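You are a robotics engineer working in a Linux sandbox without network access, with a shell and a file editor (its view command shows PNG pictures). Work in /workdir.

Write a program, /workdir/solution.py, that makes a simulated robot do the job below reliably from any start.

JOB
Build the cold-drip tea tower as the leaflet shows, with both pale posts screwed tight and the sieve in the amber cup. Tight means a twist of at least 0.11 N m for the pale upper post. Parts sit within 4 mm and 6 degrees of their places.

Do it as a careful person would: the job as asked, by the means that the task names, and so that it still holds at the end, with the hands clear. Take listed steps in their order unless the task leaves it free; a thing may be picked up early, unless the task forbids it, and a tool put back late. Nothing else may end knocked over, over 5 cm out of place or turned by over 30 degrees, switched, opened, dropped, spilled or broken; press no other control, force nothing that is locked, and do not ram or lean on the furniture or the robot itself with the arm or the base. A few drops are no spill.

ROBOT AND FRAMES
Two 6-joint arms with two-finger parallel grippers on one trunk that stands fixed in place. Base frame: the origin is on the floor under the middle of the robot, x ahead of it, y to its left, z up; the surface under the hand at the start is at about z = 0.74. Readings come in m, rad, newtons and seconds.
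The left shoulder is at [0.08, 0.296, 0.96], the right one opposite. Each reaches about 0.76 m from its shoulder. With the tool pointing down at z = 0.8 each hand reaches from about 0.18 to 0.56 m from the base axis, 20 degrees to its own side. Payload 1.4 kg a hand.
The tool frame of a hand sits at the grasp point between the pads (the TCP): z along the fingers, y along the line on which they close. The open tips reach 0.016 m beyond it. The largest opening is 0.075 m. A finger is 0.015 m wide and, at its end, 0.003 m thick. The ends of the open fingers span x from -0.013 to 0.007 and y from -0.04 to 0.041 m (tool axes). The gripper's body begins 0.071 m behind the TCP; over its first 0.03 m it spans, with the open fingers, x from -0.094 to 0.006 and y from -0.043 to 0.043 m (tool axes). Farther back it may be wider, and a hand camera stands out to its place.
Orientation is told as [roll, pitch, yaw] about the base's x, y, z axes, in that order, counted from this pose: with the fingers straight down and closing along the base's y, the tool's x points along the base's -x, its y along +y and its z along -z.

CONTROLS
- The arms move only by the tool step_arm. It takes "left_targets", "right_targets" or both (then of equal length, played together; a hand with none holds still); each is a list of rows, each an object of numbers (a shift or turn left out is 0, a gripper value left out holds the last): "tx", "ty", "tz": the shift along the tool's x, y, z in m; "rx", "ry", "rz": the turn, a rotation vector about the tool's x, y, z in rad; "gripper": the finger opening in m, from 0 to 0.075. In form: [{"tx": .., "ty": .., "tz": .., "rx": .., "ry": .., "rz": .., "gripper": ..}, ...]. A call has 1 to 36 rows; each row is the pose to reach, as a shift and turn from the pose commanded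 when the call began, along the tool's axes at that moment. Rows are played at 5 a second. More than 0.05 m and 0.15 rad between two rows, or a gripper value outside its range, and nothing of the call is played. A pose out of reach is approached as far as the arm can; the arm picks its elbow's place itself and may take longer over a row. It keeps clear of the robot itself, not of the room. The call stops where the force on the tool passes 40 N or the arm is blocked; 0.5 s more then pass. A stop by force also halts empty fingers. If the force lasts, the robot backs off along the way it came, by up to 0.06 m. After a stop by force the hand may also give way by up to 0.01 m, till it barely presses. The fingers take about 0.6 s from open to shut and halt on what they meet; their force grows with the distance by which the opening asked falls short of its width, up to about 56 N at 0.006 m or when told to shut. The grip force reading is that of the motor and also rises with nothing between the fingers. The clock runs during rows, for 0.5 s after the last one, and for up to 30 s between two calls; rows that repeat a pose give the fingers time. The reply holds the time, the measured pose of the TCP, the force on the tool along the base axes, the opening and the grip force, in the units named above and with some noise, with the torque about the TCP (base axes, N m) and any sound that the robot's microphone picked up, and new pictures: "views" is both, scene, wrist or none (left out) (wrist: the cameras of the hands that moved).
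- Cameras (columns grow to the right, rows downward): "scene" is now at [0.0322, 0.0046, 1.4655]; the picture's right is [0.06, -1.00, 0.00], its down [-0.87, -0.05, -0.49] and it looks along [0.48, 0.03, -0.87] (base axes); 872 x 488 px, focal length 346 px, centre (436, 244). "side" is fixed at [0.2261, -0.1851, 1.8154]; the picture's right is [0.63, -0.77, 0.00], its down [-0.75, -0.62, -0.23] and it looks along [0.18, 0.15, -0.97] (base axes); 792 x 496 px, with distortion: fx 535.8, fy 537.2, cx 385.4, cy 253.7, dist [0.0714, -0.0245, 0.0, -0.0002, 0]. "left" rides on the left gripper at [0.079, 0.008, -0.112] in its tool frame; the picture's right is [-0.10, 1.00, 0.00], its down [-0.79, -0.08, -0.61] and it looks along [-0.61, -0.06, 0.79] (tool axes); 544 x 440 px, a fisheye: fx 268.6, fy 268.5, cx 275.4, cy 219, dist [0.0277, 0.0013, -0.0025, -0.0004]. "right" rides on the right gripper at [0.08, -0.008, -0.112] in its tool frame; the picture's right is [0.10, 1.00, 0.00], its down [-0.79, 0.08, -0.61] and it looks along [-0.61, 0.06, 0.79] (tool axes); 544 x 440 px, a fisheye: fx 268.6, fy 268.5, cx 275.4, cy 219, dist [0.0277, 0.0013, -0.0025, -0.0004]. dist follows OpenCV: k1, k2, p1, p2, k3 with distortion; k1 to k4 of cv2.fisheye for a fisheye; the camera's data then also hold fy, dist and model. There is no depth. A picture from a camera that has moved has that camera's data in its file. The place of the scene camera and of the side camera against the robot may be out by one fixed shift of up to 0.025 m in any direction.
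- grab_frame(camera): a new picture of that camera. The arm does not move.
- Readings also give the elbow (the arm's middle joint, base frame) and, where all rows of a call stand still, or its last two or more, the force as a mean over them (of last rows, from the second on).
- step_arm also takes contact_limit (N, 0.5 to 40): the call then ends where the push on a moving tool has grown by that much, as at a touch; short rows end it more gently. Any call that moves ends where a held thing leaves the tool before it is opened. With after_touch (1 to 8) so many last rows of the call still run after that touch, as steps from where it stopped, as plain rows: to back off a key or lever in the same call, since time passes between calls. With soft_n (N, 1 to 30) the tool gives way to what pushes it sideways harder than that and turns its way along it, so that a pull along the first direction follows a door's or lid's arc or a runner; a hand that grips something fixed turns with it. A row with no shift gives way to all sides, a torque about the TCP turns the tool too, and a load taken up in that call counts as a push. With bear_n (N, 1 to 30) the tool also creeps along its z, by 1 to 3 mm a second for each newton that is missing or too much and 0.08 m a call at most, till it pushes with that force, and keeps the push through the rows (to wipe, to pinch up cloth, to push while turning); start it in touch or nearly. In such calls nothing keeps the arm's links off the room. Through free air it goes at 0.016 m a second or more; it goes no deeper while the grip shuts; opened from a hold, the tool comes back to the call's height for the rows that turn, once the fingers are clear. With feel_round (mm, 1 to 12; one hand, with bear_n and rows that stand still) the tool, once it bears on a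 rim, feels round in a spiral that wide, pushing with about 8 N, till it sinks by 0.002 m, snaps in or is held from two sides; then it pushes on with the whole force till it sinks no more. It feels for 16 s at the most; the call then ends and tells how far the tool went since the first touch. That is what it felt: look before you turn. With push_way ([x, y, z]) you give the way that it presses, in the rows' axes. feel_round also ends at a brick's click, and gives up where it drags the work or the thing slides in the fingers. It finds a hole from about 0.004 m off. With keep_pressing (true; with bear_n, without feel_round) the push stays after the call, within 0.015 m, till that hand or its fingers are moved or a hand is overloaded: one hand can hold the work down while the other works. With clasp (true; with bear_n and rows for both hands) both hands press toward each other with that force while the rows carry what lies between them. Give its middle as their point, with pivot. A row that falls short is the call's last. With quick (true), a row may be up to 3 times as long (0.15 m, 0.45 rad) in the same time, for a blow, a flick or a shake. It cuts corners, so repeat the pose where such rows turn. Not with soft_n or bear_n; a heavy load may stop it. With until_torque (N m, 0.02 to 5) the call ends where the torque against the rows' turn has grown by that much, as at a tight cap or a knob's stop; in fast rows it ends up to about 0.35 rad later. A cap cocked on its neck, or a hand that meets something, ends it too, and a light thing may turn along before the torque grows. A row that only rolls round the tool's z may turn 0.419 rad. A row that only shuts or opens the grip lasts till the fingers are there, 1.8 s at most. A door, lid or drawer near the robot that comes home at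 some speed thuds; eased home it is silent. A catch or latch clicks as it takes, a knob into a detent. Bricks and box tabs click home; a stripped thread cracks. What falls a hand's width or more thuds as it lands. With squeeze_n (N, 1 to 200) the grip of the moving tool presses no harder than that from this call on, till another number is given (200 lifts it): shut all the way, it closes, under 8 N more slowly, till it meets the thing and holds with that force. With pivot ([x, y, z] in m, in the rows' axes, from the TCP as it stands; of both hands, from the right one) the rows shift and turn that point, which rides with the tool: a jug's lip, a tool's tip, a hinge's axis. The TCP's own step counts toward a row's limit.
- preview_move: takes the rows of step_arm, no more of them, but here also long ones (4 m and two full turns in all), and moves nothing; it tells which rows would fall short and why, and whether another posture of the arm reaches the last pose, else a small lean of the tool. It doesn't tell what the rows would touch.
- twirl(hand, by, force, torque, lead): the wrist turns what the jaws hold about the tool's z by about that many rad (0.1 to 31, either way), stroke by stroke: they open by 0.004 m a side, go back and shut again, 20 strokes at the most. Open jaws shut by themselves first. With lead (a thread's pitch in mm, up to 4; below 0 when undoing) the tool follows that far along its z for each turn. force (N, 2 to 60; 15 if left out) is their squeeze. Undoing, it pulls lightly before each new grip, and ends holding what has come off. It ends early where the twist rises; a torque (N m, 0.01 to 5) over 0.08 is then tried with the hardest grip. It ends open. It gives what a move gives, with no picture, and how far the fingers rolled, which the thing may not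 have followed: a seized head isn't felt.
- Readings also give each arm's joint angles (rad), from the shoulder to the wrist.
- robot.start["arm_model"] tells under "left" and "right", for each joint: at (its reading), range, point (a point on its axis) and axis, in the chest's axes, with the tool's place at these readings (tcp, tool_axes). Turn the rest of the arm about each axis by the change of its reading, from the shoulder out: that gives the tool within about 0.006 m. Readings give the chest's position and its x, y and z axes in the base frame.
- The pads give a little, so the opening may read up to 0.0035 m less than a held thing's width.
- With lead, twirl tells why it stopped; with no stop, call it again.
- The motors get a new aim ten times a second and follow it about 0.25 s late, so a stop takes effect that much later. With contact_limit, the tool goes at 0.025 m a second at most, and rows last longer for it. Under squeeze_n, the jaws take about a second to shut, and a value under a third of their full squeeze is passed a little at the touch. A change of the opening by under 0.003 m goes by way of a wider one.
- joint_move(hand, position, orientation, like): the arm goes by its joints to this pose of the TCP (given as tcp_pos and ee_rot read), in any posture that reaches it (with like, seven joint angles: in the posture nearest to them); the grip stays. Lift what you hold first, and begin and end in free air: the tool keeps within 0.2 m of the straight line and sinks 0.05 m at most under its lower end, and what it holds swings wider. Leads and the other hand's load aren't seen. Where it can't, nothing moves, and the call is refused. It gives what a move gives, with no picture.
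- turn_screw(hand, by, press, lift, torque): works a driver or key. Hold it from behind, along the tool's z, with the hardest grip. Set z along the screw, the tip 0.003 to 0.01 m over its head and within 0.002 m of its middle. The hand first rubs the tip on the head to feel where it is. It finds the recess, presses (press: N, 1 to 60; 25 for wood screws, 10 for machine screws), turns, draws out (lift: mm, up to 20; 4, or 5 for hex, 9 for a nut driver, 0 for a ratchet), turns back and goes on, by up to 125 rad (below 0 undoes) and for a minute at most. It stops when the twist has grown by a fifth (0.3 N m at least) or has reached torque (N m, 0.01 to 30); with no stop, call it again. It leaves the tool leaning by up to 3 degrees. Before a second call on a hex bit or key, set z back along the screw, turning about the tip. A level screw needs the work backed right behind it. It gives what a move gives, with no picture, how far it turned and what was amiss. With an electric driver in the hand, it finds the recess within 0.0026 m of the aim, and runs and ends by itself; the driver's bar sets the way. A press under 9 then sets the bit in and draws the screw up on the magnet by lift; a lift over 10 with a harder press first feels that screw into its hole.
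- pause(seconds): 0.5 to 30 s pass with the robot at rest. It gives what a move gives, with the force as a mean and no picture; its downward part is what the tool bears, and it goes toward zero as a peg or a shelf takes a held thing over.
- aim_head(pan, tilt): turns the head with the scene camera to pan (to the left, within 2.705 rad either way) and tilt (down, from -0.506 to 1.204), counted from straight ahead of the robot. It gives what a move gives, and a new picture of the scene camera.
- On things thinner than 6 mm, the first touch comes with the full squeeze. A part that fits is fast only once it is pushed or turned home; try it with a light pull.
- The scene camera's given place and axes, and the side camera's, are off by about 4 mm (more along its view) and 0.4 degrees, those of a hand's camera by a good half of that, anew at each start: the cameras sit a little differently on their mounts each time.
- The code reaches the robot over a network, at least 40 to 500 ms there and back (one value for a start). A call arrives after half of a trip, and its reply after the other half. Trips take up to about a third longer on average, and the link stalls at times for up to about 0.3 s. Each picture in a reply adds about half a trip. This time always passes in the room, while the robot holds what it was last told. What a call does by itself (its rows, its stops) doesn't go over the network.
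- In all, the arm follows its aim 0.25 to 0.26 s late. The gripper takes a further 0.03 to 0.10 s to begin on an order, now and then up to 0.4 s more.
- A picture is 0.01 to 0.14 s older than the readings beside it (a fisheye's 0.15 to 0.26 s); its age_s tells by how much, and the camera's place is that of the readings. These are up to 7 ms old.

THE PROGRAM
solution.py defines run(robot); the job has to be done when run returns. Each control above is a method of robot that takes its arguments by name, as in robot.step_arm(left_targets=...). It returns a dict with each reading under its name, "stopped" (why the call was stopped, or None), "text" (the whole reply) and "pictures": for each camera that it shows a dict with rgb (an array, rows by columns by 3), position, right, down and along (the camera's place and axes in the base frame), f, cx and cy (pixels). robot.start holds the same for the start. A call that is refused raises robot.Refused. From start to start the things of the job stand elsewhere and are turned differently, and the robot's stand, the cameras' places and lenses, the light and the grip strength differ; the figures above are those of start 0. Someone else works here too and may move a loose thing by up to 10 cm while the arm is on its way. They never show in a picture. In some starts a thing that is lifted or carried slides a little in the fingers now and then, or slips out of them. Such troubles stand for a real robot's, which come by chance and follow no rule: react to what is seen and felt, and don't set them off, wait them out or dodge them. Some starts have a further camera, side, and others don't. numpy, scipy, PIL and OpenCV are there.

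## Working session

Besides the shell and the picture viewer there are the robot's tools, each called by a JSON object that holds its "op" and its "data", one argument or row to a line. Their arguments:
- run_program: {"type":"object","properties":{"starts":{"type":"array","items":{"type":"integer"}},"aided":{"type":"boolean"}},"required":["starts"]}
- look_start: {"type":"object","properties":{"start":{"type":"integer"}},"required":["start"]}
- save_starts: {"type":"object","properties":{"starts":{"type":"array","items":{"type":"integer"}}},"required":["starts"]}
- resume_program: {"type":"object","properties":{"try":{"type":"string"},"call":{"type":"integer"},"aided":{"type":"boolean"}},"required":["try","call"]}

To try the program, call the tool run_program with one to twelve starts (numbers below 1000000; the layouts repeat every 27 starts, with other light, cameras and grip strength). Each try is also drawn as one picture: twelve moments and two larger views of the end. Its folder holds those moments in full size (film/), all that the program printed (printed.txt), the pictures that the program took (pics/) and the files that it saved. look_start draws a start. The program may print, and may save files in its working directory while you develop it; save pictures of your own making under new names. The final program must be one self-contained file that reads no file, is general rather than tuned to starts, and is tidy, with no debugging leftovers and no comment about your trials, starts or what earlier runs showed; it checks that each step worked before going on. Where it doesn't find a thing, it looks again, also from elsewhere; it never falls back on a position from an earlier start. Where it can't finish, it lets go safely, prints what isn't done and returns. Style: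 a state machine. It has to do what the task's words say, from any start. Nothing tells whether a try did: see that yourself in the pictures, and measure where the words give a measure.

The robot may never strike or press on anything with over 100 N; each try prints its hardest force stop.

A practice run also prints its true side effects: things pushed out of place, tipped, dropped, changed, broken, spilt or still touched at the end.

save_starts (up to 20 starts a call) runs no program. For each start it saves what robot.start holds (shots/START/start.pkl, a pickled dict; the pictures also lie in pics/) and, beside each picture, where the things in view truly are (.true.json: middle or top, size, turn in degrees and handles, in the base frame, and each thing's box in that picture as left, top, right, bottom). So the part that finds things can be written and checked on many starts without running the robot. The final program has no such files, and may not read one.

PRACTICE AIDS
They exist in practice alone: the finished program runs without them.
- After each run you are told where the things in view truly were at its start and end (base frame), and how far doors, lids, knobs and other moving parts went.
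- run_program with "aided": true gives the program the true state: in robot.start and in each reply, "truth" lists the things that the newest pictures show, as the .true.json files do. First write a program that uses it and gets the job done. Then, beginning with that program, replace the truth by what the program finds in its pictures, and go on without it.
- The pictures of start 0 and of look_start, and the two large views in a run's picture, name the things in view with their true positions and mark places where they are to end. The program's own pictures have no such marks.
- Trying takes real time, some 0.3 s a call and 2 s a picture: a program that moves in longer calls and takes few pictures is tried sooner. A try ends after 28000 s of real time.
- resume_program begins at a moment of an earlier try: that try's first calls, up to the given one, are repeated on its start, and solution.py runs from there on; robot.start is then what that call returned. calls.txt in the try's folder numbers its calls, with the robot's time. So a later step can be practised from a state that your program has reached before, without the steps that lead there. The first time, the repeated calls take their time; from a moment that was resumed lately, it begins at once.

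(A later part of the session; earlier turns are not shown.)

```bash
cd /workdir/mod; cat c_belief.py d_vision.py
```

```text
from b_parts import *

# ---------------------------------------------------------------- what the program believes


class Belief:
    """A joint Gaussian over the corrections of all things, hands and cameras."""

    def __init__(self):
        self.mean, self.cov = np.zeros(0), np.zeros((0, 0))

    def add(self, sigmas):
        n, k = len(self.mean), len(sigmas)
        self.mean, self.cov = np.pad(self.mean, (0, k)), np.pad(self.cov, (0, k))
        self.reset(slice(n, n + k), np.diag(np.square(sigmas)))
        return slice(n, n + k)

    def reset(self, slot, cov):
        self.mean[slot], self.cov[slot], self.cov[:, slot] = 0, 0, 0
        self.cov[slot, slot] = cov

    def fade(self, slot, keep, sigmas):
        """Lets a part of the state drift toward zero mean and these sigmas."""
        self.mean[slot] *= keep
        self.cov[slot] *= keep[:, None]
        self.cov[:, slot] *= keep
        self.cov[slot, slot] += np.diag((1 - keep ** 2) * sigmas ** 2)


def unsure(shifts, turns):
    """The covariance of a pose that is unsure by these mm and degrees along and about its axes."""
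    return np.diag(np.square(np.r_[np.array(shifts) * MM, np.array(turns) * DEG]) + 1e-12)


def spread(across, height, tilt, yaw):
    return unsure((across, across, height), (tilt, tilt, yaw))


class Body:
    """A rigid thing or a camera: a pose in its parent's frame (or the room's) with an unsure correction."""

    def __init__(self, belief, name, shape=None):
        self.belief, self.name, self.shape = belief, name, shape
        self.slot = belief.add(np.zeros(6))
        self.base, self.parent = None, None

    def put(self, T, cov, parent=None, frame=None):
        """Sets the pose in the room anew; from now on the body moves with its parent."""
        self.base, self.parent = (inv(parent.world()) @ T if parent else T), parent
        self.belief.reset(self.slot, 0)
        self.loosen(cov, frame)
        return self

    def loosen(self, cov, frame=None):
        """Makes the pose less sure, by a covariance in the given frame or in the room's axes."""
        frame = shift(*self.world()[:3, 3]) if frame is None else frame
        A = np.linalg.solve(self.own_motion(), adjoint(frame[:3, :3], frame[:3, 3]))
        self.belief.cov[self.slot, self.slot] += A @ cov @ A.T

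    def known(self):
        return self.base is not None and (not isinstance(self.parent, Body) or self.parent.known())

    def local(self):
        return nudge(self.base, self.belief.mean[self.slot])

    def world(self):
        return self.parent.world() @ self.local() if self.parent else self.local()

    def own_motion(self):
        return adjoint(self.parent.world()[:3, :3] if self.parent else np.eye(3), self.world()[:3, 3])

    def motion(self):
        """How the body's twist in the room depends on the state."""
        A = self.parent.motion() if self.parent else np.zeros((6, len(self.belief.mean)))
        A[:, self.slot] += self.own_motion()
        return A


class Hand:
    """An arm's readings and how its true joints differ from them: by offsets, by sag and by play."""

    OFFSET = np.array([1.2, 1.0, 1.0, 1.5, 1.5, 3.5]) * DEG
    SAG, SAG_SIGMA = np.array([0.07, 0.15, 0.3]) * DEG, np.array([0.04, 0.12, 0.4]) * DEG
    PLAY = np.array([0.15, 0.12, 0.15, 0.4, 0.4, 0.25]) * DEG
    MASSES = ((1, (0, 0, 0.132), 1.47), (2, (0.12, 0, 0.05), 0.98), (3, (0, 0, -0.05), 0.47),
              (4, (0, 0, -0.02), 0.4), (5, (0, 0, -0.08), 0.7))

    def __init__(self, belief, side, reply):
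        self.belief, self.side, self.held = belief, side, None
        self.offset, self.sag, self.play = belief.add(self.OFFSET), belief.add(self.SAG_SIGMA), belief.add(self.PLAY)
        self.note(reply)
        self.seen_at, self.command = self.q, self.read
        mount = inv(self.read) @ picture_pose(reply["pictures"][side])
        self.pads = [Body(belief, "finger", FINGER) for _ in range(2)]
        self.camera = Body(belief, side).put(self.world() @ mount, spread(2.5, 2.5, 0.3, 0.3), self)

    def note(self, reply):
        rotation = Rotation.from_euler("xyz", reply[self.side + "_ee_rot"]).as_matrix()
        self.read = pose(rotation @ DOWN, reply[self.side + "_tcp_pos"])
        self.q = joints(self.side, self.read)
        self.gap = reply[self.side + "_finger_gap"]
        self.force, self.torque = np.array(reply[self.side + "_wrist_force"]), np.array(reply[self.side + "_ft_torque"])

    def drift(self):
        """The play in the joints changes as they move."""
        self.belief.fade(self.play, 0.97 * np.exp(-abs(self.q - self.seen_at) / 0.1), self.PLAY)
        self.seen_at = self.q

    def loads(self, q):
        """The torques of the arm's weight on its three pitching joints."""
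        frames = links(self.side, q)
        torques = np.zeros(q.shape[:-1] + (3,))
        for j, (k, centre, mass) in itertools.product((1, 2, 3), self.MASSES):
            if k >= j:
                lever = apply(frames[k], np.array([centre]))[..., 0, :] - frames[j][..., :3, 3]
                torques[..., j - 1] += 9.81 * mass * (lever * frames[0][..., :3, 0]).sum(-1)
        return torques

    def error(self, q):
        mean = self.belief.mean
        error = np.zeros(q.shape) + mean[self.offset] + mean[self.play]
        error[..., 1:4] += (self.SAG + mean[self.sag]) * self.loads(q)
        return error

    def true_q(self):
        return self.q + self.error(self.q)

    def world(self):
        return links(self.side, self.true_q())[-1]

    def reading(self, q):
        """The joint readings at which the true joints are at q."""
        return q - self.error(q - self.error(q))

    def motion(self):
        frames = links(self.side, self.true_q())
        axes = np.array([frame[:3, axis] for frame, axis in zip(frames, JOINT_AXES)])
        J = np.c_[np.cross([frame[:3, 3] for frame in frames[:6]], axes), axes].T
        A = np.zeros((6, len(self.belief.mean)))
        A[:, self.offset], A[:, self.play], A[:, self.sag] = J, J, J[:, 1:4] * self.loads(self.q)
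        return A

    def finger_poses(self):
        T = self.world()
        return [T @ np.diag([1.0, k, 1.0, 1.0]) @ shift(y=self.gap / 2) for k in (1, -1)]

    def balls(self, q, gap=None):
        """Centres and radii of spheres on the arm at true joints q; the fingers' too if a gap is given."""
        frames = links(self.side, q)
        groups = [(k, np.array(balls) * MM) for k, balls in ARM_BALLS.items()]
        groups.append((6, np.array([CAMERA_BALL]) * [1, SIDE[self.side], 1, 1] * MM))
        if gap is not None:
            groups += [(6, (FINGER.spheres + [0, gap / 2, 0, 0]) * [1, k, 1, 1]) for k in (1, -1)]
        return (np.concatenate([apply(frames[k], balls[:, :3]) for k, balls in groups], -2),
                np.concatenate([balls[:, 3] for _, balls in groups]))


def picture_pose(picture):
    u, _, v = np.linalg.svd(np.c_[picture["right"], picture["down"], picture["along"]])
    return pose(u @ v, picture["position"])
from c_belief import *

# ---------------------------------------------------------------- matching shapes to pictures


class View:
    """A picture with the camera that took it."""

    def __init__(self, picture, camera):
        self.camera, self.rgb = camera, picture["rgb"]
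        self.focal = np.array([picture["f"], picture.get("fy", picture["f"])])
        self.centre = np.array([picture["cx"], picture["cy"]])
        self.fisheye = picture["dist"] if picture.get("model") == "fisheye" else None
        self.image = cv2.GaussianBlur(self.rgb.astype(np.float32), (0, 0), 0.6)
        lit = cv2.morphologyEx((self.rgb.max(2) > 12).astype(np.uint8), cv2.MORPH_CLOSE, np.ones((9, 9)))
        self.valid = cv2.erode(lit, np.ones((7, 7)), borderValue=0)

    def pixels(self, points):
        """Where points, given in the camera's frame, show in the picture."""
        if self.fisheye is None:
            return points[..., :2] / np.maximum(points[..., 2:], 1e-3) * self.focal + self.centre
        r = norm(points[..., :2]) + 1e-12
        angle = np.minimum(np.arctan2(r, points[..., 2]), 1.6)
        bent = angle * np.polyval([*self.fisheye[::-1], 1], angle * angle)
        return points[..., :2] * (bent / r)[..., None] * self.focal + self.centre

    def sample(self, image, pixels, how=cv2.INTER_LINEAR):
        if not pixels.size:
            return np.zeros(pixels.shape[:-1] + image.shape[2:])
        grid = np.clip(pixels, -9, 9999).reshape(len(pixels), -1, 2).astype(np.float32)
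        return cv2.remap(image, grid, None, how).reshape(pixels.shape[:-1] + image.shape[2:])

    def shows(self, pixels):
        return self.sample(self.valid, pixels, cv2.INTER_NEAREST) > 0

    def evidence(self, low, high, tone=None):
        """How much each pixel of a window looks like an edge.

        There is one map for each of eight directions, then sixteen more for outlines of a tone, if one is given.
        """
        window = self.image[low[1]:high[1], low[0]:high[0]]
        level = 8 * (cv2.blur(window.mean(2), (5, 5))[..., None] + 30)
        across, down = (cv2.Sobel(window, cv2.CV_32F, k, 1 - k) / level for k in (1, 0))
        ways = [(np.cos(angle), np.sin(angle)) for angle in np.arange(8, dtype=np.float32) * np.float32(np.pi / 8)]
        size = np.array([norm(c * across + s * down) for c, s in ways])
        size = np.maximum(size - np.roll(size, 4, 0), 0)
        maps = list(size / (size + 0.04))
        if tone is not None:
            agrees = [np.sign((c * across + s * down) @ tone.astype(np.float32)) for c, s in ways]
            maps += [m * (0.7 + k * a) for k in (0.3, -0.3) for m, a in zip(maps[:8], agrees)]
        return np.array([cv2.GaussianBlur(m, (0, 0), 1.0) - 0.6 * cv2.blur(m, (13, 13)) for m in maps])


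def blocked(shape, T, points, eye, margin):
    """Which lines of sight from an eye to points pass through a shape at pose T."""
    points, eye = apply(inv(T), points), apply(inv(T), eye[None])
    way, length = unit(eye - points) + 1e-9, norm(eye - points)
    a, b = (shape.low - 2 * MM - points) / way, (shape.high + 2 * MM - points) / way
    near, far = np.maximum(np.minimum(a, b).max(1), 2 * MM), np.minimum(np.maximum(a, b).min(1), length)
    hit = near < far
    if hit.any():
        steps = np.linspace(near[hit], far[hit], int(min(60, (far - near).max() / (2 * MM) + 2)), axis=1)
        clear = shape.distance(points[hit, None] + steps[..., None] * way[hit, None])
        hit[hit] = (clear < np.minimum(margin, 0.1 * steps - 0.8 * MM)).any(1)
    return hit


def hidden(points, eye, screens, balls):
    """Which points an eye can't see behind screens (shape, pose, margin) or spheres (centres, radii)."""
    centres, radii = balls
    outside = norm(centres - eye) > radii + 0.02
    centres, radii = centres[outside] - eye, radii[outside]
    way = unit(points - eye)
    depth = np.clip(way @ centres.T, 0, norm(points - eye)[:, None])
    out = (norm(depth[..., None] * way[:, None] - centres) < radii).any(1)
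    for shape, T, margin in screens:
        if not out.all():
            out[~out] = blocked(shape, T, points[~out], eye, margin)
    return out


class Match:
    """A shape's edges laid over a view; finds the small move of the shape that fits them best.

    A move is a shift and a turn about the shape's origin, in the room's axes, relative to the camera.
    """

    def __init__(self, view, shape, T, screens, balls):
        self.view, self.camera = view, view.camera.world()
        eye = self.camera[:3, 3]
        rows = shape.edges(apply(inv(T), eye[None])[0])
        apart = shape.spacing * MM * view.focal[0] / norm(apply(T, shape.middle[None])[0] - eye)
        rows = rows[::max(1, int(2.5 / apart))]
        points = apply(T, rows[:, :3])
        seen = view.shows(view.pixels(apply(inv(self.camera), points)))
        own = [(shape, T, -0.4 * MM)] if shape.opaque else []
        seen[seen] = ~hidden(points[seen], eye, own + screens, balls)
        self.rows, self.share = rows[seen], rows[seen, 12].sum() / (rows[:, 12].sum() + 1e-9)
        self.weight, self.tone, self.outline = self.rows[:, 12], self.rows[:, 9:12], self.rows[:, 13]
        self.usable = self.weight.sum() > 8
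        self.start = T

    def layout(self, move):
        """Pixels, outward normals and the pixels' derivatives by a further move."""
        T = nudge(self.start, move)
        to_camera = inv(self.camera)
        points = apply(to_camera @ T, self.rows[:, :3])
        pixels = self.view.pixels(points)
        slope = (self.view.pixels(points[:, None] + 1e-5 * to_camera[:3, :3].T) - pixels[:, None]) / 1e-5
        slope = np.swapaxes(slope, 1, 2)
        lever, tangent, outward = (self.rows[:, k:k + 3] @ T[:3, :3].T for k in (0, 3, 6))
        normal = unit((slope @ tangent[..., None])[:, ::-1, 0] * [-1, 1])
        normal *= np.where(((slope @ outward[..., None])[..., 0] * normal).sum(1) < 0, -1, 1)[:, None]
        return pixels, normal, np.concatenate([slope, np.cross(lever[:, None], slope)], 2)

    def search(self, cov, count=3):
        """The most promising moves within a covariance, by sampling."""
        pixels, normal, J = self.layout(np.zeros(6))
        across = (normal[..., None] * J).sum(1)
        stiffness = across.T @ across / len(across)
        extent = np.sqrt(np.abs(np.linalg.eigvals(cov @ stiffness)))
        if extent.max() < 0.6:
            return [np.zeros(6)]
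        pick = RANDOM.permutation(len(pixels))[:110]
        pixels, normal, J, weight = pixels[pick], normal[pick], J[pick], self.weight[pick]
        border = 3.5 * np.sqrt(((J @ cov) * J).sum(2).max()) + 8
        low = np.maximum(pixels.min(0) - border, 0).astype(int)
        high = np.minimum(pixels.max(0) + border, self.view.valid.shape[::-1]).astype(int)
        tone = unit(self.tone.sum(0))
        maps = self.view.evidence(low, high, tone)
        layer = np.round(np.arctan2(normal[:, 1], normal[:, 0]) / (np.pi / 8)).astype(int) % 16
        layer = np.where(self.tone[pick] @ tone < 0.7, layer % 8, layer + 8)
        precision = np.linalg.inv(cov)

        def score(moves):
            at = (moves @ J.reshape(-1, 6).T).reshape(len(moves), -1, 2) + (pixels - low + 0.5)
            at = np.clip(at.astype(int), 0, high - low - 1)
            fit = maps[layer, at[..., 1], at[..., 0]] @ weight / weight.sum()
            return 120 * fit - 0.5 * ((moves @ precision) * moves).sum(1)

        def draw(cov, n):
            return RANDOM.standard_normal((n, 6)) @ np.linalg.cholesky(cov).T

        moves = draw(1.7 * cov, int(np.clip(25 * np.prod(1 + extent / 1.2), 300, 15000)))
        for step in (1.5, 1.0, 0.6, 0.4):
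            best = moves[np.argsort(-score(moves))[:60]]
            jitter = np.linalg.inv(2 * precision + stiffness / step ** 2)
            moves = np.vstack([best, np.repeat(best, 10, 0) + draw(jitter, 600)])
        moves, chosen = moves[np.argsort(-score(moves))[:200]], []
        while len(moves) and len(chosen) < count:
            chosen.append(moves[0])
            moves = moves[(((moves - moves[0]) @ stiffness) * (moves - moves[0])).sum(1) > 1.5 ** 2]
        return chosen

    def offsets(self, pixels, normal, reach):
        """How far along each normal the picture's edge lies, and how clear it is."""
        steps = np.arange(-reach - 1.5, reach + 1.6, 0.5)
        sideways = np.array([-1.0, 0.0, 1.0])[:, None] * normal[:, None, None, ::-1] * [-1, 1]
        grid = pixels[:, None, None] + steps[:, None, None] * normal[:, None, None] + sideways
        profile = self.view.sample(self.view.image, grid).mean(2)
        slope = profile[:, 2:] - profile[:, :-2]
        size = norm(slope)
        clear = size / (profile[:, 1:-1].mean(2) + 30)
        clear = np.clip((clear - 0.012) / (clear + 0.04), 0, 1)
        clear *= np.where((slope * self.tone[:, None]).sum(2) < 0, 0.5, 1)
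        peak = (size[:, 1:-1] >= size[:, :-2]) & (size[:, 1:-1] > size[:, 2:])
        merit = peak * clear[:, 1:-1] * np.exp(-0.5 * (steps[2:-2] / (0.7 * reach)) ** 2)
        i, k = np.arange(len(pixels)), merit.argmax(1) + 1
        a, b, c = size[i, k - 1], size[i, k], size[i, k + 1]
        offset = steps[k + 1] + np.clip(0.25 * (a - c) / np.minimum(a - 2 * b + c, -1e-6), -0.5, 0.5)
        return offset, clear[i, k] * (merit.max(1) > 0)

    def refine(self, move, cov):
        """Settles a move on the edges; gives it with its information, its gradient and the share that fits."""
        precision = np.linalg.inv(cov)
        for reach, scale in ((3.0, 1.6), (2.0, 1.0), (1.5, 0.7), (1.5, 0.6)):
            pixels, normal, J = self.layout(move)
            offset, clear = self.offsets(pixels, normal, reach)
            J = np.c_[(normal[..., None] * J).sum(1), self.outline]
            step = np.zeros(7)
            for _ in range(3):
                fits = 1 / (1 + ((offset - J @ step) / scale) ** 2) ** 2
                w = self.weight * clear * fits / 0.35 ** 2 / (1 + self.weight.sum() / 60)
                H, g = J.T @ (w[:, None] * J), J.T @ (w * offset)
                H[6, 6] += 1 / 0.25 ** 2
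                step = np.linalg.solve(H + np.pad(precision, (0, 1)), g - np.r_[precision @ move, 0])
            move = move + step[:6]
        g = g[:6] - H[:6, 6] * g[6] / H[6, 6]
        H = H[:6, :6] - np.outer(H[:6, 6], H[:6, 6]) / H[6, 6]
        found = np.minimum(2 * clear, 1) * np.exp(-0.5 * ((offset - J @ step) / 0.6) ** 2)
        return Fit(move, H, g + H @ (move - step[:6]), found @ self.weight / self.weight.sum(),
                   move @ precision @ move, self.share, pixels, found)

    def best(self, cov):
        cov = cov + 1e-12 * np.eye(6)
        fits = [self.refine(move, cov) for move in [np.zeros(6)] + self.search(cov)]
        return max(fits, key=lambda fit: 80 * fit.quality - 0.5 * fit.surprise)


Fit = collections.namedtuple("Fit", "move information pull quality surprise share pixels found")
GOOD_FIT = 0.5


class Scene:
    """The things, hands and cameras of the room, kept in line with the pictures."""

    def __init__(self, start):
        self.belief = Belief()
        self.hands = {side: Hand(self.belief, side, start) for side in SIDE}
        self.head = Body(self.belief, "scene").put(picture_pose(start["pictures"]["scene"]), spread(14, 14, 0.5, 0.5))
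        self.things, self.wall = [], 0.66

    def other(self, hand):
        return next(h for h in self.hands.values() if h is not hand)

    def add(self, name, shape):
        self.things.append(Body(self.belief, name, shape))
        return self.things[-1]

    def placed(self):
        return [thing for thing in self.things if thing.known()]

    def covers(self, but=None, hands=None):
        """What can hide a thing: screens (shape, pose, margin) and spheres."""
        screens = [(t.shape, t.world(), 0.5 * MM) for t in self.placed() if t is not but and t.shape.opaque]
        hands = hands or self.hands.values()
        screens += [(PLATE, np.eye(4), 0.0)] + [(FINGER, T, 1.5 * MM) for hand in hands for T in hand.finger_poses()]
        balls = [hand.balls(hand.true_q()) for hand in hands]
        return screens, [np.concatenate(part) for part in zip(*balls)]

    def find_mount(self, hand, view):
        """Corrects where a hand's camera sits by the outlines of its open fingers."""
        for pad, T in zip(hand.pads, hand.finger_poses()):
            pad.put(T, spread(0.1, 0.1, 0, 0), hand)
        return self.observe([view], hand.pads, ([], (np.zeros((0, 3)), np.zeros(0))))

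    def observe(self, views, things, covers=None):
        """Corrects the belief by these things' edges in these views; gives the fit of each pair in sight."""
        belief = self.belief
        mean, cov = belief.mean.copy(), belief.cov.copy()
        factors, fits = {}, {}
        for _, thing, view in itertools.product(range(2), things, views):
            T = thing.world()
            match = Match(view, thing.shape, T, *(covers or self.covers(thing)))
            if not match.usable:
                continue
            A = adjoint(np.eye(3), -T[:3, 3]) @ (thing.motion() - view.camera.motion())
            fit = fits[thing, view] = match.best(A @ belief.cov @ A.T * (4 if (thing, view) in factors else 1))
            factors.pop((thing, view), None)
            if fit.quality > GOOD_FIT:
                information = A.T @ fit.information @ A
                factors[thing, view] = information, A.T @ fit.pull + information @ (belief.mean - mean)
            information = sum((f[0] for f in factors.values()), np.zeros_like(cov))
            posterior = np.linalg.solve(np.eye(len(mean)) + cov @ information, cov)
            belief.cov = (posterior + posterior.T) / 2
            belief.mean = mean + belief.cov @ sum((f[1] for f in factors.values()), np.zeros_like(mean))
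        return fits
```

```bash
cd /workdir/mod; cat d_search.py f_motion.py
```

```text
from d_vision import *

# ---------------------------------------------------------------- finding things anywhere on the table

GROUND = np.stack(np.meshgrid(np.arange(0.1, 0.95, 0.003), np.arange(-0.62, 0.85, 0.003), TABLE), -1)[:, :, 0]
FIXTURES = (BOARD, RACK, STAND)


@functools.cache
def templates(shape):
    """A shape's edges, as Shape.edges gives them, by the azimuth and elevation of the eye."""
    table = np.zeros((1 if len(shape.tilts) > 1 else 18, 15, 48, 14), np.float32)
    for i, j in np.ndindex(table.shape[:2]):
        eye = shape.middle + (turn(2, i * 20 * DEG) @ turn(1, (j + 0.5) * 12 * DEG))[:3, 2] * 0.6
        rows = shape.edges(eye)
        if shape.opaque:
            rows = rows[~blocked(shape, np.eye(4), rows[:, :3], eye, -0.4 * MM)]
        weights = np.cumsum(rows[:, 12])
        table[i, j] = rows[np.searchsorted(weights, (np.arange(48) + 0.5) / 48 * weights[-1])]
        outside = unit(table[i, j, :, 6:9]) * 3 * MM + table[i, j, :, :3]
        table[i, j, :, 13] *= ~blocked(shape, np.eye(4), 2 * outside - eye, eye, 0.0)
    return table


def hull(shape):
    return np.vstack([shape.curves[:, :3], np.zeros(3)])


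def resting(shape, seeds):
    """Poses on the table from rows of the middle's x and y, the yaw and the index of a tilt."""
    leaning = turn(0, shape.tilts) @ shift(*-shape.middle)
    heights, k = -apply(leaning, hull(shape))[..., 2].min(1), seeds[:, 3].astype(int)
    return shift(seeds[:, 0], seeds[:, 1], TABLE + heights[k]) @ turn(2, seeds[:, 2]) @ leaning[k]


def middle(shape, T):
    return apply(T, shape.middle[None])[..., 0, :]


class Search:
    """Looks through one view for shapes at rest on the table, by their colours and their edges."""

    def __init__(self, scene, view):
        self.scene, self.view = scene, view
        self.all_edges = np.minimum(view.evidence((0, 0), view.valid.shape[::-1]), 0.33) * view.valid
        logs = np.log(view.image + 6)
        colour = np.dstack([logs.mean(2), logs[..., 0] - logs[..., 1], logs[..., 2] - logs[..., 1]])
        below = view.sample(colour, self.project(GROUND[::3, ::3])).reshape(-1, 3)
        wood = below[(below[:, 0] > 3.6) & (below[:, 1] > 0.05) & (below[:, 1] - below[:, 2] > 0.3)]
        self.colour = colour - (np.median(wood, 0) if len(wood) > 100 else colour.mean((0, 1)))
        self.likeness = functools.cache(self.likeness)

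    def project(self, points):
        return self.view.pixels(apply(inv(self.view.camera.world()), points))

    def likeness(self, name):
        """How much each pixel looks like a named colour."""
        mean, tolerance = np.reshape(np.float32(COLOURS[name]), (2, 3))
        return cv2.GaussianBlur(np.exp(-0.5 * norm((self.colour - mean) / tolerance) ** 2), (0, 0), 1) * self.view.valid

    def unexplained(self):
        """The edge maps without the edges of the things that are known."""
        mask, eye = np.ones_like(self.view.valid), self.view.camera.world()[None, :3, 3]
        for thing in self.scene.placed():
            if len(thing.shape.curves):
                T = thing.world()
                rows = thing.shape.edges(apply(inv(T), eye)[0])
                half = rows[:, None, 3:6] * np.array([[-0.6], [0.6]]) * thing.shape.spacing * MM
                ends = np.clip(self.project(apply(T, rows[:, None, :3] + half)), -99, 999)
                cv2.polylines(mask, list(np.round(ends).astype(np.int32)), False, 0, 4)
        return self.all_edges * mask

    def sights(self, shape, edges):
        """Lines of sight to busy spots that have a shape's colour and aren't taken by a known thing."""
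        busy = cv2.GaussianBlur(np.maximum(edges.max(0) - 0.12, 0), (0, 0), 4) + 0.003
        weight = self.view.sample(self.likeness(shape.marks[0][0]) * busy, self.project(GROUND)).ravel() + 1e-12
        points = GROUND.reshape(-1, 3)[RANDOM.choice(len(weight), 5000, p=weight / weight.sum(dtype=float))]
        screens, balls = self.scene.covers()
        screens = [s for s in screens if s[0] not in FIXTURES or s[0] is shape]
        screens += [(t.shape, t.world(), 3 * MM) for t in self.scene.placed() if t.shape.marks and not t.shape.opaque]
        eye = self.view.camera.world()[:3, 3]
        return points[~hidden(points, eye, screens, balls)] - eye

    def painted(self, shape, T):
        """How well the marks of a shape at these poses have their colours, from 0 to 1."""
        C = np.float32(inv(self.view.camera.world()) @ T)
        shown = [self.view.sample(self.likeness(colour), self.view.pixels(apply(C, np.float32(points))))
                 for colour, points in shape.marks]
        return np.mean([np.minimum(2.5 * likeness, 1).mean(1) for likeness in shown], 0)

    def score(self, shape, T, edges):
        view, table, camera = self.view, templates(shape), self.view.camera.world()
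        eye = unit(apply(inv(T), camera[None, :3, 3])[:, 0] - shape.middle)
        azimuth, elevation = np.arctan2(eye[:, 1], eye[:, 0]), np.arccos(eye[:, 2])
        C = np.float32(inv(camera) @ (T @ turn(2, azimuth) if len(table) == 1 else T))
        rows = table[np.round(azimuth / (20 * DEG)).astype(int) % len(table), (elevation / (12.01 * DEG)).astype(int)]
        points = apply(C, rows[..., :3])
        pixels = view.pixels(points)
        along, out = (view.pixels(points + 1e-3 * rows[..., k:k + 3] @ np.swapaxes(C[:, :3, :3], 1, 2)) - pixels
                      for k in (3, 6))
        layer = np.round(np.arctan2(along[..., 0], -along[..., 1]) / (np.pi / 8)).astype(int) % 8
        at = np.clip(np.round(pixels), 0, np.array(view.valid.shape[::-1]) - 1).astype(int)
        inner, outer = (view.sample(self.likeness(shape.marks[-1][0]), pixels + k * unit(out)) for k in (-2.5, 3))
        contrast = ((inner - outer) * rows[..., 13]).sum(1) / (rows[..., 13].sum(1) + 1)
        contrast *= shape.marks[-1][0] != "maple"
        return 5 * edges[layer, at[..., 1], at[..., 0]].mean(1) + self.painted(shape, T) + contrast

    def candidates(self, shape, fallen, count=12000):
        """The likeliest poses of a shape, standing or fallen over."""
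        edges, eye = self.unexplained(), self.view.camera.world()[:3, 3]
        rays = self.sights(shape, edges)
        if not len(rays) or fallen >= len(shape.tilts):
            return []
        rays, marks = RANDOM.choice(rays, count), RANDOM.choice(shape.marks[0][1], count)
        tilts = RANDOM.integers(1, len(shape.tilts), count) if fallen else np.zeros(count)
        seeds = np.c_[np.zeros((count, 2)), RANDOM.uniform(-np.pi, np.pi, count), tilts]
        marks = apply(resting(shape, seeds), marks[:, None])[:, 0]
        seeds[:, :2] = (eye + rays * (marks[:, 2:] - eye[2]) / rays[:, 2:] - marks)[:, :2]
        rough = self.painted(shape, resting(shape, seeds)) + RANDOM.uniform(0, 0.5, count)
        seeds = seeds[np.argsort(-rough)[:count // 2]]
        cell = np.array([0.012, 0.012, 0.4 if fallen or len(shape.tilts) == 1 else 99, 1])
        for step in np.array([6, 4, 2.5, 1.6, 1, 0]) * MM * (1 + shape.radius / 0.2):
            seeds = seeds[np.argsort(-self.score(shape, resting(shape, seeds), edges))]
            firsts = np.unique(np.round(seeds / cell), axis=0, return_index=True)[1]
            seeds = seeds[np.sort(firsts)[:int(20 + 12 * step / MM)]]
            copies = np.repeat(seeds, 14 if step else 0, 0)
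            seeds = np.vstack([seeds, copies + RANDOM.normal(size=copies.shape) * step * [1, 1, 1 / shape.radius, 0]])
        poses, chosen = resting(shape, seeds), []
        scores = self.score(shape, poses, edges)
        left = scores > scores[0] - 0.5
        while left.any() and len(chosen) < 4:
            k = left.argmax()
            chosen.append(poses[k])
            left &= (norm(seeds[:, :2] - seeds[k, :2]) > 0.02) | (poses[:, :3, 2] @ poses[k, :3, 2] < 0.9)
        return chosen


def settle(scene, shape, T, camera):
    """Slides a pose along the line of sight onto what lies under it; gives it with its covariance."""
    sight = middle(shape, T) - camera.world()[:3, 3]
    under = [t for t in scene.placed() if t.shape in (*FIXTURES, PLINTH)]

    def raised(height):
        return shift(*height * sight / sight[2]) @ T

    def over(floor, height):
        foot = apply(raised(floor), hull(shape))
        foot = foot[foot[:, 2] < TABLE + floor + 0.011] * [1, 1, 0] + (TABLE + height) * UP
        return np.any([t.shape.distance(apply(inv(t.world()), foot)) < 2 * MM for t in under] + [foot[:, 0] < 0], 0)

    if shape in (PLINTH, BOARD, LEAFLET):
        cov = spread(4, 0.3, 0.1, 2)
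    else:
        on_board, on_plinth = over(8 * MM, 4 * MM).mean(), over(25 * MM, 22 * MM).mean()
        level = not over(8 * MM, 12 * MM).any() and on_board in (0, 1) and lean(T) < 0.1 and shape is not DARK_POST
        T = raised(25 * MM if on_plinth > 0.6 and shape is not DARK_POST else 8 * MM if on_board > 0.5 else 0)
        cov = spread(3, 0.5, 0.3, 3) if level else spread(4, 4, 3 if lean(T) < 0.1 else 7, 6)
        if shape in (DARK_POST, PALE_POST) and lean(T) < 0.1:
            boards = [t.world() for t in under if t.shape is BOARD and on_board > 0.5]
            nearest = min(boards, key=lambda board: norm(board[:3, 3] - T[:3, 3]), default=T)
            T, cov[5, 5] = pose(upright(nearest)[:3, :3], T[:3, 3]), ((2 if boards else 12) * DEG) ** 2
    A = adjoint(np.eye(3), -T[:3, 3]) @ camera.motion()
    cov[:2, :2] += 2 * (A @ scene.belief.cov @ A.T)[:2, :2]
    return T, cov


FOUND, CONVINCING = 0.45, 0.62
Finding = collections.namedtuple("Finding", "merit sure base mean cov")


def judge(scene, searches, thing):
    """Fits a thing to the views and tells how well they bear it out; near views that show much of it count more."""
    fits = scene.observe([search.view for search in searches], [thing])
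    T, rows = thing.world(), [(0.0, 0.02, 0.0, False)]
    for search in searches:
        if (thing, search.view) in fits:
            fit, view = fits[thing, search.view], search.view
            distance = norm(middle(thing.shape, T) - view.camera.world()[:3, 3])
            rows.append((fit.quality, (fit.share * view.focal[0] * MM / distance) ** 2,
                         search.painted(thing.shape, T[None])[0], distance < 7 * thing.shape.radius and fit.share > 0.4))
    quality, weight, painted, near = np.array(rows).T
    merit = np.average(quality, weights=weight) + 0.3 * (painted[weight >= 0.2 * weight.max()].max() - 1)
    merit -= 0.05 * (lean(T) > 0.3)
    sure = near.any() or merit > CONVINCING and lean(T) < 0.3
    return Finding(merit, sure, thing.base, scene.belief.mean, scene.belief.cov)


def crowded(scene, thing):
    """Whether a thing would stick deep into another."""
    points = apply(thing.world(), thing.shape.spheres[:, :3])
    others = [t for t in scene.placed() if t is not thing and t.shape.marks and (t.shape is BOARD) == (thing.shape is BOARD)]
    return any((t.shape.distance(apply(inv(t.world()), points)) < 0).mean() > 0.15 for t in others)


def find(scene, searches, thing, hints=()):
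    """Puts a thing at the pose that the views bear out best, or nowhere; tells whether that is sure.

    The hinted poses are tried first, then those that a search of each view gives.
    """
    belief, shape = scene.belief, thing.shape
    best = start = Finding(FOUND, False, None, belief.mean, belief.cov)

    def restore(finding):
        thing.base, thing.parent, belief.mean, belief.cov = finding.base, None, finding.mean.copy(), finding.cov.copy()

    def guesses():
        for T in hints:
            yield searches, T, spread(4, 3, 3, 4)
        for search, fallen in itertools.product(searches, (False, True)):
            if best.merit > CONVINCING and not fallen:
                return
            for T in search.candidates(shape, fallen):
                if hints and shape in (PLINTH, BOARD) and hints[-1][:3, 0] @ T[:3, 0] < 0:
                    T = T @ turn(2, np.pi)
                yield sorted(searches, key=lambda s: s is not search), *settle(scene, shape, T, search.view.camera)

    restore(start)
    for order, T, cov in guesses():
        thing.put(T, cov)
        if not crowded(scene, thing):
            best = max(best, judge(scene, order, thing), key=lambda finding: finding.merit)
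        restore(start)
    restore(best)
    log("find", thing.name, best.merit, best.sure, thing.known() and (np.round(middle(shape, thing.world()), 3), lean(thing.world()) / DEG))
    return best.sure


def align(scene, view):
    """Brings a hand's view in line with the known things, starting from whichever of them leads to the best fit."""
    belief, things = scene.belief, scene.placed()
    before, options = (belief.mean, belief.cov), []
    for first in things:
        if first.shape in (PLINTH, BOARD, YOKE):
            belief.mean, belief.cov = before
            fits = scene.observe([view], sorted(things, key=lambda t: norm(t.world()[:3, 3] - first.world()[:3, 3])))
            options.append((sum((fit.quality - 0.4) * len(fit.found) for fit in fits.values()), belief.mean, belief.cov))
    _, belief.mean, belief.cov = max(options + [(0, *before)], key=lambda option: option[0])


def mount_fixture(scene, views, fixture):
    """Puts the rack or the stand on the board, and the way round, at which it shows best; tells whether it shows."""
    def quality(board, way):
        T = board.world() @ turn(2, way)
        matches = [Match(view, fixture.shape, T, *scene.covers(fixture)) for view in views]
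        return sum((m.best(spread(1, 1, 0.5, 0.5)).quality - 0.4) * m.share for m in matches if m.usable)

    options = [(quality(t, way), t, way) for t in scene.placed() if t.shape is BOARD for way in (0, np.pi)]
    value, board, way = max(options, key=lambda option: option[0], default=(0, None, 0))
    if value > 0:
        fixture.put(board.world() @ turn(2, way), spread(0.5, 0.1, 0, 0.2), board)
    return value > 0.1
from e_plan import *

# ---------------------------------------------------------------- moving and looking

ROW_KEYS = ("tx", "ty", "tz", "rx", "ry", "rz")
EMPTY = 0.003
FRICTION = np.array([0.03, 0.12, 0.05, 0.5, 0.4, 0.4]) * DEG


class Trouble(Exception):
    """A step did not go as it should."""


def subdivide(side, q):
    """Rows of joint angles from the first of q through the others, in strides that the robot accepts."""
    rows = []
    for a, b in zip(q, q[1:]):
        poses = links(side, np.linspace(a, b, 11))[-1]
        strides = between(poses[:-1], poses[1:])
        n = int(10 * max(norm(strides[:, :3]).max() / 0.038, norm(strides[:, 3:]).max() / 0.12)) + 1
        rows += list(np.linspace(a, b, n + 1)[1:])
    return rows


class Arms:
    """Moves the hands to true poses in the room and takes pictures."""

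    def __init__(self, robot, scene):
        self.robot, self.scene, self.reply, self.adrift = robot, scene, robot.start, set()

    def call(self, control, **arguments):
        try:
            self.reply = getattr(self.robot, control)(**arguments)
        except self.robot.Refused as refusal:
            raise Trouble(f"a move was refused ({refusal})") from None
        for hand in self.scene.hands.values():
            hand.note(self.reply)
        return self.reply

    def play(self, hand, commands, gap=None, **options):
        """Plays commanded poses as rows; gives why that stopped early, or None."""
        stopped, hands = None, self.scene.hands.values()
        while len(commands) and not stopped:
            now, commands = np.array(commands[:36]), commands[36:]
            rows = [dict(zip(ROW_KEYS, map(float, row))) for row in between(hand.command, now)]
            rows = rows if gap is None else [dict(row, gripper=float(gap)) for row in rows]
            reply = self.call("step_arm", **{hand.side + "_targets": rows}, **options)
            stopped = reply["stopped"] or next((key for key in reply if "out of reach" in key), None)
            hand.command = now[-1]
        if stopped:
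            for each in hands:
                each.command = each.read
                self.adrift.add(each.side)
        for each in hands:
            if each.held and (each.gap < EMPTY or "left the tool" in (stopped or "")):
                raise Trouble(f"the {each.held.name} slipped")
        return stopped

    def anchor(self, hand):
        """After a stop the commanded pose is known only roughly; a joint move on the spot sets it anew."""
        if hand.side in self.adrift:
            here, side = hand.read, hand.side
            self.adrift.remove(side)
            with contextlib.suppress(Trouble):
                self.call("joint_move", hand=side, position=list(self.reply[side + "_tcp_pos"]),
                          orientation=list(self.reply[side + "_ee_rot"]), like=list(self.reply[side + "_joint angles"]))
                hand.command = here

    def follow(self, hand, q, gap=None, grip_first=False, **options):
        """Plays true joint angles as rows, leading each joint by its friction in the way that it turns."""
        if np.isnan(q).any():
            raise Trouble("a pose is out of reach")
        self.anchor(hand)
        lead = np.nan_to_num(joints(hand.side, hand.command) - hand.q)
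        lead, last, rows = np.clip(lead, -FRICTION - 0.3 * DEG, FRICTION + 0.3 * DEG), hand.q, []
        for row in subdivide(hand.side, np.vstack([hand.q, hand.reading(q)])):
            lead = lead + (FRICTION * np.sign(row - last) - lead) * np.minimum(abs(row - last) / (0.3 * DEG), 1)
            rows.append(row + lead)
            last = row
        commands = [hand.command] * grip_first + list(links(hand.side, np.array(rows + rows[-1:]))[-1])
        return self.play(hand, commands, gap, **options)

    def line(self, hand, T, step=0.012, gap=None, **options):
        """Goes straight to a true pose; gives why that stopped early, or None."""
        way = between(hand.world(), T)
        n = int(max(norm(way[:3]) / step, norm(way[3:]) / 0.1)) + 1
        poses = hand.world() @ twist(np.arange(1, n + 1)[:, None] / n * way)
        return self.follow(hand, joints(hand.side, poses), gap, **options)

    def try_travel(self, hand, q, gap=None):
        """Goes to true joint angles by a route that is clear of everything; tells whether there was one."""
        route = Space(self.scene, hand, max(gap or 0, hand.gap)).route(q)
        if route is None:
            return False
        rows = []
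        for a, b in zip(route, route[1:]):
            length = abs(b - a).max()
            if length > 0.005:
                ease = (b - a) * min(0.04 / length, 0.3)
                rows += [a + ease, b - ease, b]
        stopped = self.follow(hand, np.array(rows or [q]), gap)
        if stopped:
            raise Trouble(f"a move was cut short ({stopped})")
        return True

    def travel(self, hand, q, gap=None):
        if not self.try_travel(hand, q, gap):
            raise Trouble("there is no clear way")

    def grip(self, hand, gap, squeeze=None):
        return self.play(hand, [hand.command], gap, **({"squeeze_n": squeeze} if squeeze else {}))

    def views(self, cameras):
        """New pictures from these cameras, with the arms at rest."""
        self.call("pause", seconds=0.5)
        for hand in self.scene.hands.values():
            hand.drift()
        return [View(self.robot.grab_frame(camera=c.name)["pictures"][c.name], c) for c in cameras]
```

```bash
cd /workdir/mod; cat e_plan.py
```

```text
from d_search import *

# ---------------------------------------------------------------- keeping clear of things

FAR, MARGIN, OPEN = 0.04, 0.018, 0.075
HIGH = TABLE + 0.145


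class Space:
    """What one arm, with its opening and its load, has to keep clear of."""

    def __init__(self, scene, hand, gap, ignore=(), extra=(), alone=False):
        """extra lists further obstacles as (shape, pose); alone leaves out the other arm."""
        self.hand, self.gap, self.wall = hand, gap, scene.wall
        self.solids = [(t.shape, t.world()) for t in scene.placed() if t not in ignore and t is not hand.held]
        self.solids += [(PLATE, np.eye(4)), *extra]
        other = scene.other(hand)
        self.others = None if alone else other.balls(other.true_q(), other.gap)
        self.load = hand.held and (hand.held.shape, hand.held.local())

    def spheres(self, q):
        centres, radii = self.hand.balls(q, self.gap)
        if self.load:
            shape, T = self.load
            carried = apply(links(self.hand.side, q)[-1] @ T, shape.spheres[:, :3])
            centres, radii = np.concatenate([centres, carried], -2), np.r_[radii, shape.spheres[:, 3]]
        return centres, radii

    def gaps(self, centres, radii):
        """The distance of each sphere from the nearest obstacle, up to FAR."""
        points, radii = centres.reshape(-1, 3), np.broadcast_to(radii, centres.shape[:-1]).ravel()
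        least = np.minimum(np.minimum(points[:, 2] - TABLE, self.wall - points[:, 1]) - radii, FAR)
        reach = radii + FAR
        for shape, T in self.solids:
            local = (points - T[:3, 3]) @ T[:3, :3]
            outside = np.maximum(shape.low - local, local - shape.high)
            near = np.flatnonzero(np.maximum(np.maximum(outside[:, 0], outside[:, 1]), outside[:, 2]) < reach)
            if len(near):
                least[near] = np.minimum(least[near], shape.distance(local[near]) - radii[near])
        if self.others:
            others, sizes = self.others
            inside = ((points > others.min(0) - 0.14) & (points < others.max(0) + 0.14)).all(1)
            for near in np.array_split(np.flatnonzero(inside), len(points) // 20000 + 1):
                apart = (cdist(points[near], others) - sizes).min(1) - radii[near]
                least[near] = np.minimum(least[near], apart - 0.008)
        return least.reshape(centres.shape[:-1])

    def clearance(self, q):
        return self.gaps(*self.spheres(q)).min(-1)

    def lowest(self, q):
        centres, radii = self.spheres(q)
        return (centres[..., 2] - radii).min(-1)

    def climb(self, q):
        """The joint angles with the tool straight above where it is at q, over all loose parts if it gets there."""
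        rise, way = min(HIGH + 0.005 - self.lowest(q), 0.12), Way(self, q[None], MARGIN)
        for height in np.arange(rise, 0.005, -0.015):
            top = joints(self.hand.side, shift(z=height) @ links(self.hand.side, q)[-1])
            if joint_room(top) > 0.03 and way.free(q, top):
                return top
        return q

    def route(self, goal):
        """Joint positions from where the arm is to the goal, with clear straight legs between; or None.

        An empty hand keeps above the loose parts where it can, since they may have been moved.
        """
        start = self.hand.true_q()
        if not self.load and abs(goal - start).max() > 0.1:
            nodes = Way(self, np.array([self.climb(start), self.climb(goal)]), MARGIN, HIGH).find()
            if nodes:
                return [start, *nodes, goal]
        ways = (Way(self, np.array([start, goal]), MARGIN * share).find() for share in (1, 0.7, 0.45))
        return next(filter(None, ways), None)

    def rate(self, poses, slack):
        """Rates sequences of tool poses (k, n, 4, 4): 0 is roomy, less is cramped, minus infinity impossible.

        A plan is made without slack, and is kept to as long as it is possible with slack.
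        """
        q = joints(self.hand.side, poses)
        room = np.minimum(joint_room(q), joint_room(self.hand.reading(q))).min(1)
        rating = np.full(len(poses), -np.inf)
        able = np.flatnonzero(room > (0.003 if slack else 0.02))
        if len(able):
            centres, radii = self.hand.balls(q[able], self.gap)
            gaps = self.gaps(centres, radii).min(1)
            finger = np.arange(len(radii)) >= len(radii) - 2 * len(FINGER.spheres)
            cramp = np.exp(-gaps / np.where(finger, 3 * MM, 8 * MM))
            cost = np.exp(-room[able] / 0.12) + 0.08 * cramp[:, finger].sum(1) + 2 * cramp[:, ~finger].max(1)
            rating[able] = np.where((gaps > np.where(finger, 1 * MM, 5 * MM) - slack * 3 * MM).all(1), -cost, -np.inf)
        return rating


class Way:
    """A search for straight legs between two joint positions, its tips, that keep a margin and stay over a floor.

    Near a tip the arm need only do as well as it does there.
    """

    LEVERS = np.array([0.7, 0.7, 0.5, 0.25, 0.2, 0.12])

    def __init__(self, space, tips, margin, floor=0.0):
        self.space, self.tips, self.margin, self.floor = space, tips, margin, floor
        self.gaps, self.lowest = space.gaps(*space.spheres(tips)), space.lowest(tips)

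    def leg(self, a, b):
        return np.linspace(a, b, int(abs(b - a) @ self.LEVERS / 0.02) + 3)[1:]

    def clear(self, q):
        centres, radii = self.space.spheres(q)
        ease = 250 * self.margin ** 2 * norm(q - self.tips[:, None]) - 1.5 * MM
        gaps = np.minimum((self.gaps[:, None] + ease[..., None]).min(0), self.margin)
        floor = np.minimum((self.lowest[:, None] + ease).min(0), self.floor) - 0.005
        return (self.space.gaps(centres, radii) > gaps).all(1) & ((centres[..., 2] - radii).min(1) > floor)

    def free(self, a, b):
        q = self.leg(a, b)
        return self.clear(q[::4]).all() and self.clear(q).all()

    def aim(self, q):
        """A random joint position to head for from q: a shift of the tool in, up and back, or a turn of all joints."""
        side = self.space.hand.side
        if RANDOM.random() < 0.5:
            T, far = links(side, q)[-1], RANDOM.exponential(0.05, 3)
            inward = unit((shoulder(side) - T[:3, 3]) * [1, 1, 0])
            return joints(side, shift(*far[0] * inward + far[1] * UP - far[2] * T[:3, 2] + RANDOM.normal(0, 0.03, 3)) @ T)
        detour = RANDOM.normal([0, -0.25, 0.1, 0, 0, 0], [0.3, 0.35, 0.35, 0.2, 0.2, 0.4]) * RANDOM.uniform(0.3, 1.6)
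        detour[3] -= (detour[1] + detour[2]) * RANDOM.random() ** 0.3
        return np.clip(q + RANDOM.random() * (self.tips[RANDOM.integers(2)] - q) + detour, JOINT_LOW + 0.06, JOINT_HIGH - 0.06)

    def grow(self, tree, q):
        """Adds to a tree of paths one that goes toward q as far as is clear; tells whether it got there."""
        path = tree[norm((np.array([path[-1] for path in tree]) - q) * self.LEVERS).argmin()]
        leg = self.leg(path[-1], q)[:40]
        leg = leg[np.logical_and.accumulate(self.clear(leg))]
        there = len(leg) and np.allclose(leg[-1], q)
        if there or len(leg) > 2:
            tree.append(path + [leg[-1 if there else -2]])
        return there

    def find(self):
        """Grows a tree from each tip until they meet; gives the path between the tips, or None."""
        if self.free(*self.tips):
            return list(self.tips)
        trees = [[[tip]] for tip in self.tips]
        for k in range(900):
            one, other = trees[k % 2], trees[1 - k % 2]
            q, size = self.aim(one[RANDOM.integers(len(one))][-1]), len(one)
            if joint_room(q) > 0.05:
                self.grow(one, q)
            if len(one) > size and self.grow(other, one[-1][-1]):
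                return self.shorten(trees[0][-1] + trees[1][-1][-2::-1])
        return None

    def shorten(self, path):
        for cut in [True] * 25 + [False] * 25:
            if len(path) > 2:
                i, j = np.sort(RANDOM.choice(len(path) - 1, 2, replace=False))
                a = path[i] + cut * RANDOM.random() * (path[i + 1] - path[i])
                b = path[j + 1] + cut * RANDOM.random() * (path[j] - path[j + 1])
                if (j - i > 1 or not cut or len(path) < 5) and self.free(a, b):
                    path = path[:i + 1] + [a, b] * cut + path[j + 1:]
        return path


BACK_OFF, LIFT = 0.06, 0.035


def opening(width):
    return min(width + 0.018, OPEN)


def access(scene, hand, part, T, tools, width, rise, slack=True):
    """Rates tool poses for taking a part at pose T or leaving it there."""
    coming = tools[:, None] @ shift(z=np.linspace(-BACK_OFF, 0, 5))
    rating = Space(scene, hand, opening(width), [part], [(part.shape, T)], alone=True).rate(coming, slack)
    able = np.isfinite(rating)
    rising = shift(z=np.array([0.5, 1]) * rise) @ tools[able, None]
    rating[able] += 0.5 * Space(scene, hand, width, [part], alone=True).rate(rising, slack)
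    return rating


def grasp_ratings(scene, hand, part, T, rise, wanted):
    """Rates a part's wanted grasps, by manner and way, with the part at pose T."""
    shape, table = part.shape, np.full(wanted.shape, -np.inf)
    for width in np.unique(shape.widths):
        chosen = wanted & (shape.widths == width)[:, None]
        table[chosen] = access(scene, hand, part, T, T @ shape.grasps[chosen], width, rise, False)
    return table


Option = collections.namedtuple("Option", "hand part ratings")
Transfer = collections.namedtuple("Transfer", "rating hand part grasp width")


def take_option(scene, hand, part, T, chance=0.0):
    """Rates all grasps for taking a part at pose T; those near its axis and from above are better.

    chance blurs the ratings, so that another grasp gets its turn.
    """
    shape = part.shape
    table = grasp_ratings(scene, hand, part, T, LIFT, np.ones((len(shape.grasps), 1), bool) & shape.ways)
    table -= 8 * norm(shape.grasps[..., :2, 3]) + 0.3 * (1 + shape.grasps[..., 2, 2])
    return Option(hand, part, table + chance * RANDOM.standard_normal(table.shape))


def transfer(scene, option, goal, rise):
    """The best grasp of an option by which its part can also be left at a goal."""
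    hand, part, take = option
    shape, turns = part.shape, range(0, WAYS, WAYS // part.shape.fold)
    leave = grasp_ratings(scene, hand, part, goal, rise, np.any([np.roll(np.isfinite(take), k, 1) for k in turns], 0))
    both = take + np.max([np.roll(leave, -k, 1) for k in turns], 0)
    manner, way = np.unravel_index(both.argmax(), both.shape)
    return Transfer(both.max(), hand, part, shape.grasps[manner, way], shape.widths[manner])


def delivery(scene, hand, goal, rise):
    """How well a hand can leave what it holds at a goal, and with which turn about the goal's axis."""
    part = hand.held
    turns = turn(2, np.arange(part.shape.fold) * 2 * np.pi / part.shape.fold)
    rating = access(scene, hand, part, goal, goal @ turns @ inv(part.local()), hand.gap, rise)
    return rating.max(), turns[rating.argmax()]


def free_places(scene, plinth, part, count):
    """Poses at which a part can rest on the table or on a board, near the plinth and clear of everything."""
    shape, n = part.shape, 1500
    tilts = [k for k, tilt in enumerate(shape.tilts) if (tilt == 0 and shape is not FLASK)
             or (tilt == 90 * DEG and (shape is FLASK or lean(part.world()) > 1))]
    y = plinth.world()[1, 3] + RANDOM.uniform(-0.33, 0.33, n)
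    poses = resting(shape, np.c_[RANDOM.uniform(0.28, 0.58, n), y, RANDOM.uniform(-np.pi, np.pi, n), RANDOM.choice(tilts, n)])
    points, room = apply(poses, shape.spheres[:, :3]), np.full(n, FAR)
    for thing in scene.placed():
        local = apply(inv(thing.world()), points)
        apart = thing.shape.distance(local)
        if thing.shape is BOARD:
            inside = (thing.shape.high[:2] - 0.005 - abs(local[..., :2])).min(-1)
            poses[inside.min(1) > 0, 2, 3] += 8 * MM
            apart = np.where(inside.min(1, keepdims=True) > 0, inside + 0.01, np.maximum(-inside - 0.005, 0))
        if thing is not part:
            room = np.minimum(room, (apart - shape.spheres[:, 3]).min(1))
    order = np.argsort(RANDOM.uniform(0, 0.02, n) - room)
    return poses[order[room[order] > 0.012][:count]]


def onward(scene, part, T, goal, rise):
    """How well a part that rests at pose T could be brought to a goal from there."""
    return max(transfer(scene, take_option(scene, hand, part, T), goal, rise).rating for hand in scene.hands.values())


def stroke_plan(scene, post):
    """The best way to turn a standing post clockwise: rating, hand, first grasp and the angle of a stroke."""
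    shape, plans = post.shape, []
    for hand in scene.hands.values():
        table = grasp_ratings(scene, hand, post, upright(post.world()), 0.0, np.ones(shape.grasps.shape[:2], bool))
        for flats in range(1, 6):
            worst = np.where(shape.ways, np.min([np.roll(table, k, 1) for k in range(3 * flats + 1)], 0), -np.inf)
            best = np.unravel_index(worst.argmax(), worst.shape)
            plans.append((worst[best] + np.log(flats), hand, shape.grasps[best], flats * np.pi / 4))
    return max(plans, key=lambda plan: plan[0])


def viewpoints(scene, hand, points, merit, distance, floor=0.0, extra=(), count=4000):
    """Joint angles from which a hand's camera sees the points well, best first.

    merit rates the directions from the points to the camera; extra lists spheres to keep clear of.
    """
    target, mount = points.mean(0), hand.camera.local()
    toward = target - shoulder(hand.side)
    tools = tool_pose(np.zeros(3), np.arctan2(toward[1], toward[0]) + RANDOM.uniform(-1.4, 1.4, count),
                      RANDOM.uniform(-0.3, 1.7, count), RANDOM.uniform(-1.9, 1.9, count))
    rays = unit(np.c_[RANDOM.uniform(-0.5, 0.5, count), RANDOM.uniform(-0.55, -0.1, count), np.ones(count)])
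    cameras, far = tools @ mount, RANDOM.uniform(*distance, count)
    ways = -(cameras[:, :3, :3] @ rays[..., None])[..., 0]
    tools[:, :3, 3] = target + far[:, None] * ways - cameras[:, :3, 3]
    q = joints(hand.side, tools)
    value = merit(ways) - 2 * far - 0.05 * norm(q - hand.q)
    order = np.flatnonzero(joint_room(q) > 0.1)
    space = Space(scene, hand, OPEN)
    order = order[space.lowest(q[order]) > floor]
    order = order[np.argsort(-value[order])][:500]
    space.others = [np.concatenate(part) for part in zip(space.others, *extra)]
    order = order[space.clearance(q[order]) > 0.02][:40]
    screens, balls = scene.covers(hands=[scene.other(hand)])
    for k in order:
        camera = tools[k] @ mount
        own = [(FINGER, tools[k] @ inv(hand.world()) @ T, 3 * MM) for T in hand.finger_poses()]
        spheres = [np.concatenate(part) for part in zip(balls, hand.balls(q[k]))]
        sight = unit(apply(inv(camera), points))
        seen = (sight[:, 2] > 0.6) & (abs(sight[:, 1]) < 0.68) & ~hidden(points, camera[:3, 3], screens + own, spheres)
        value[k] += 3 * seen.mean()
    return q[order[np.argsort(-value[order])]]
```

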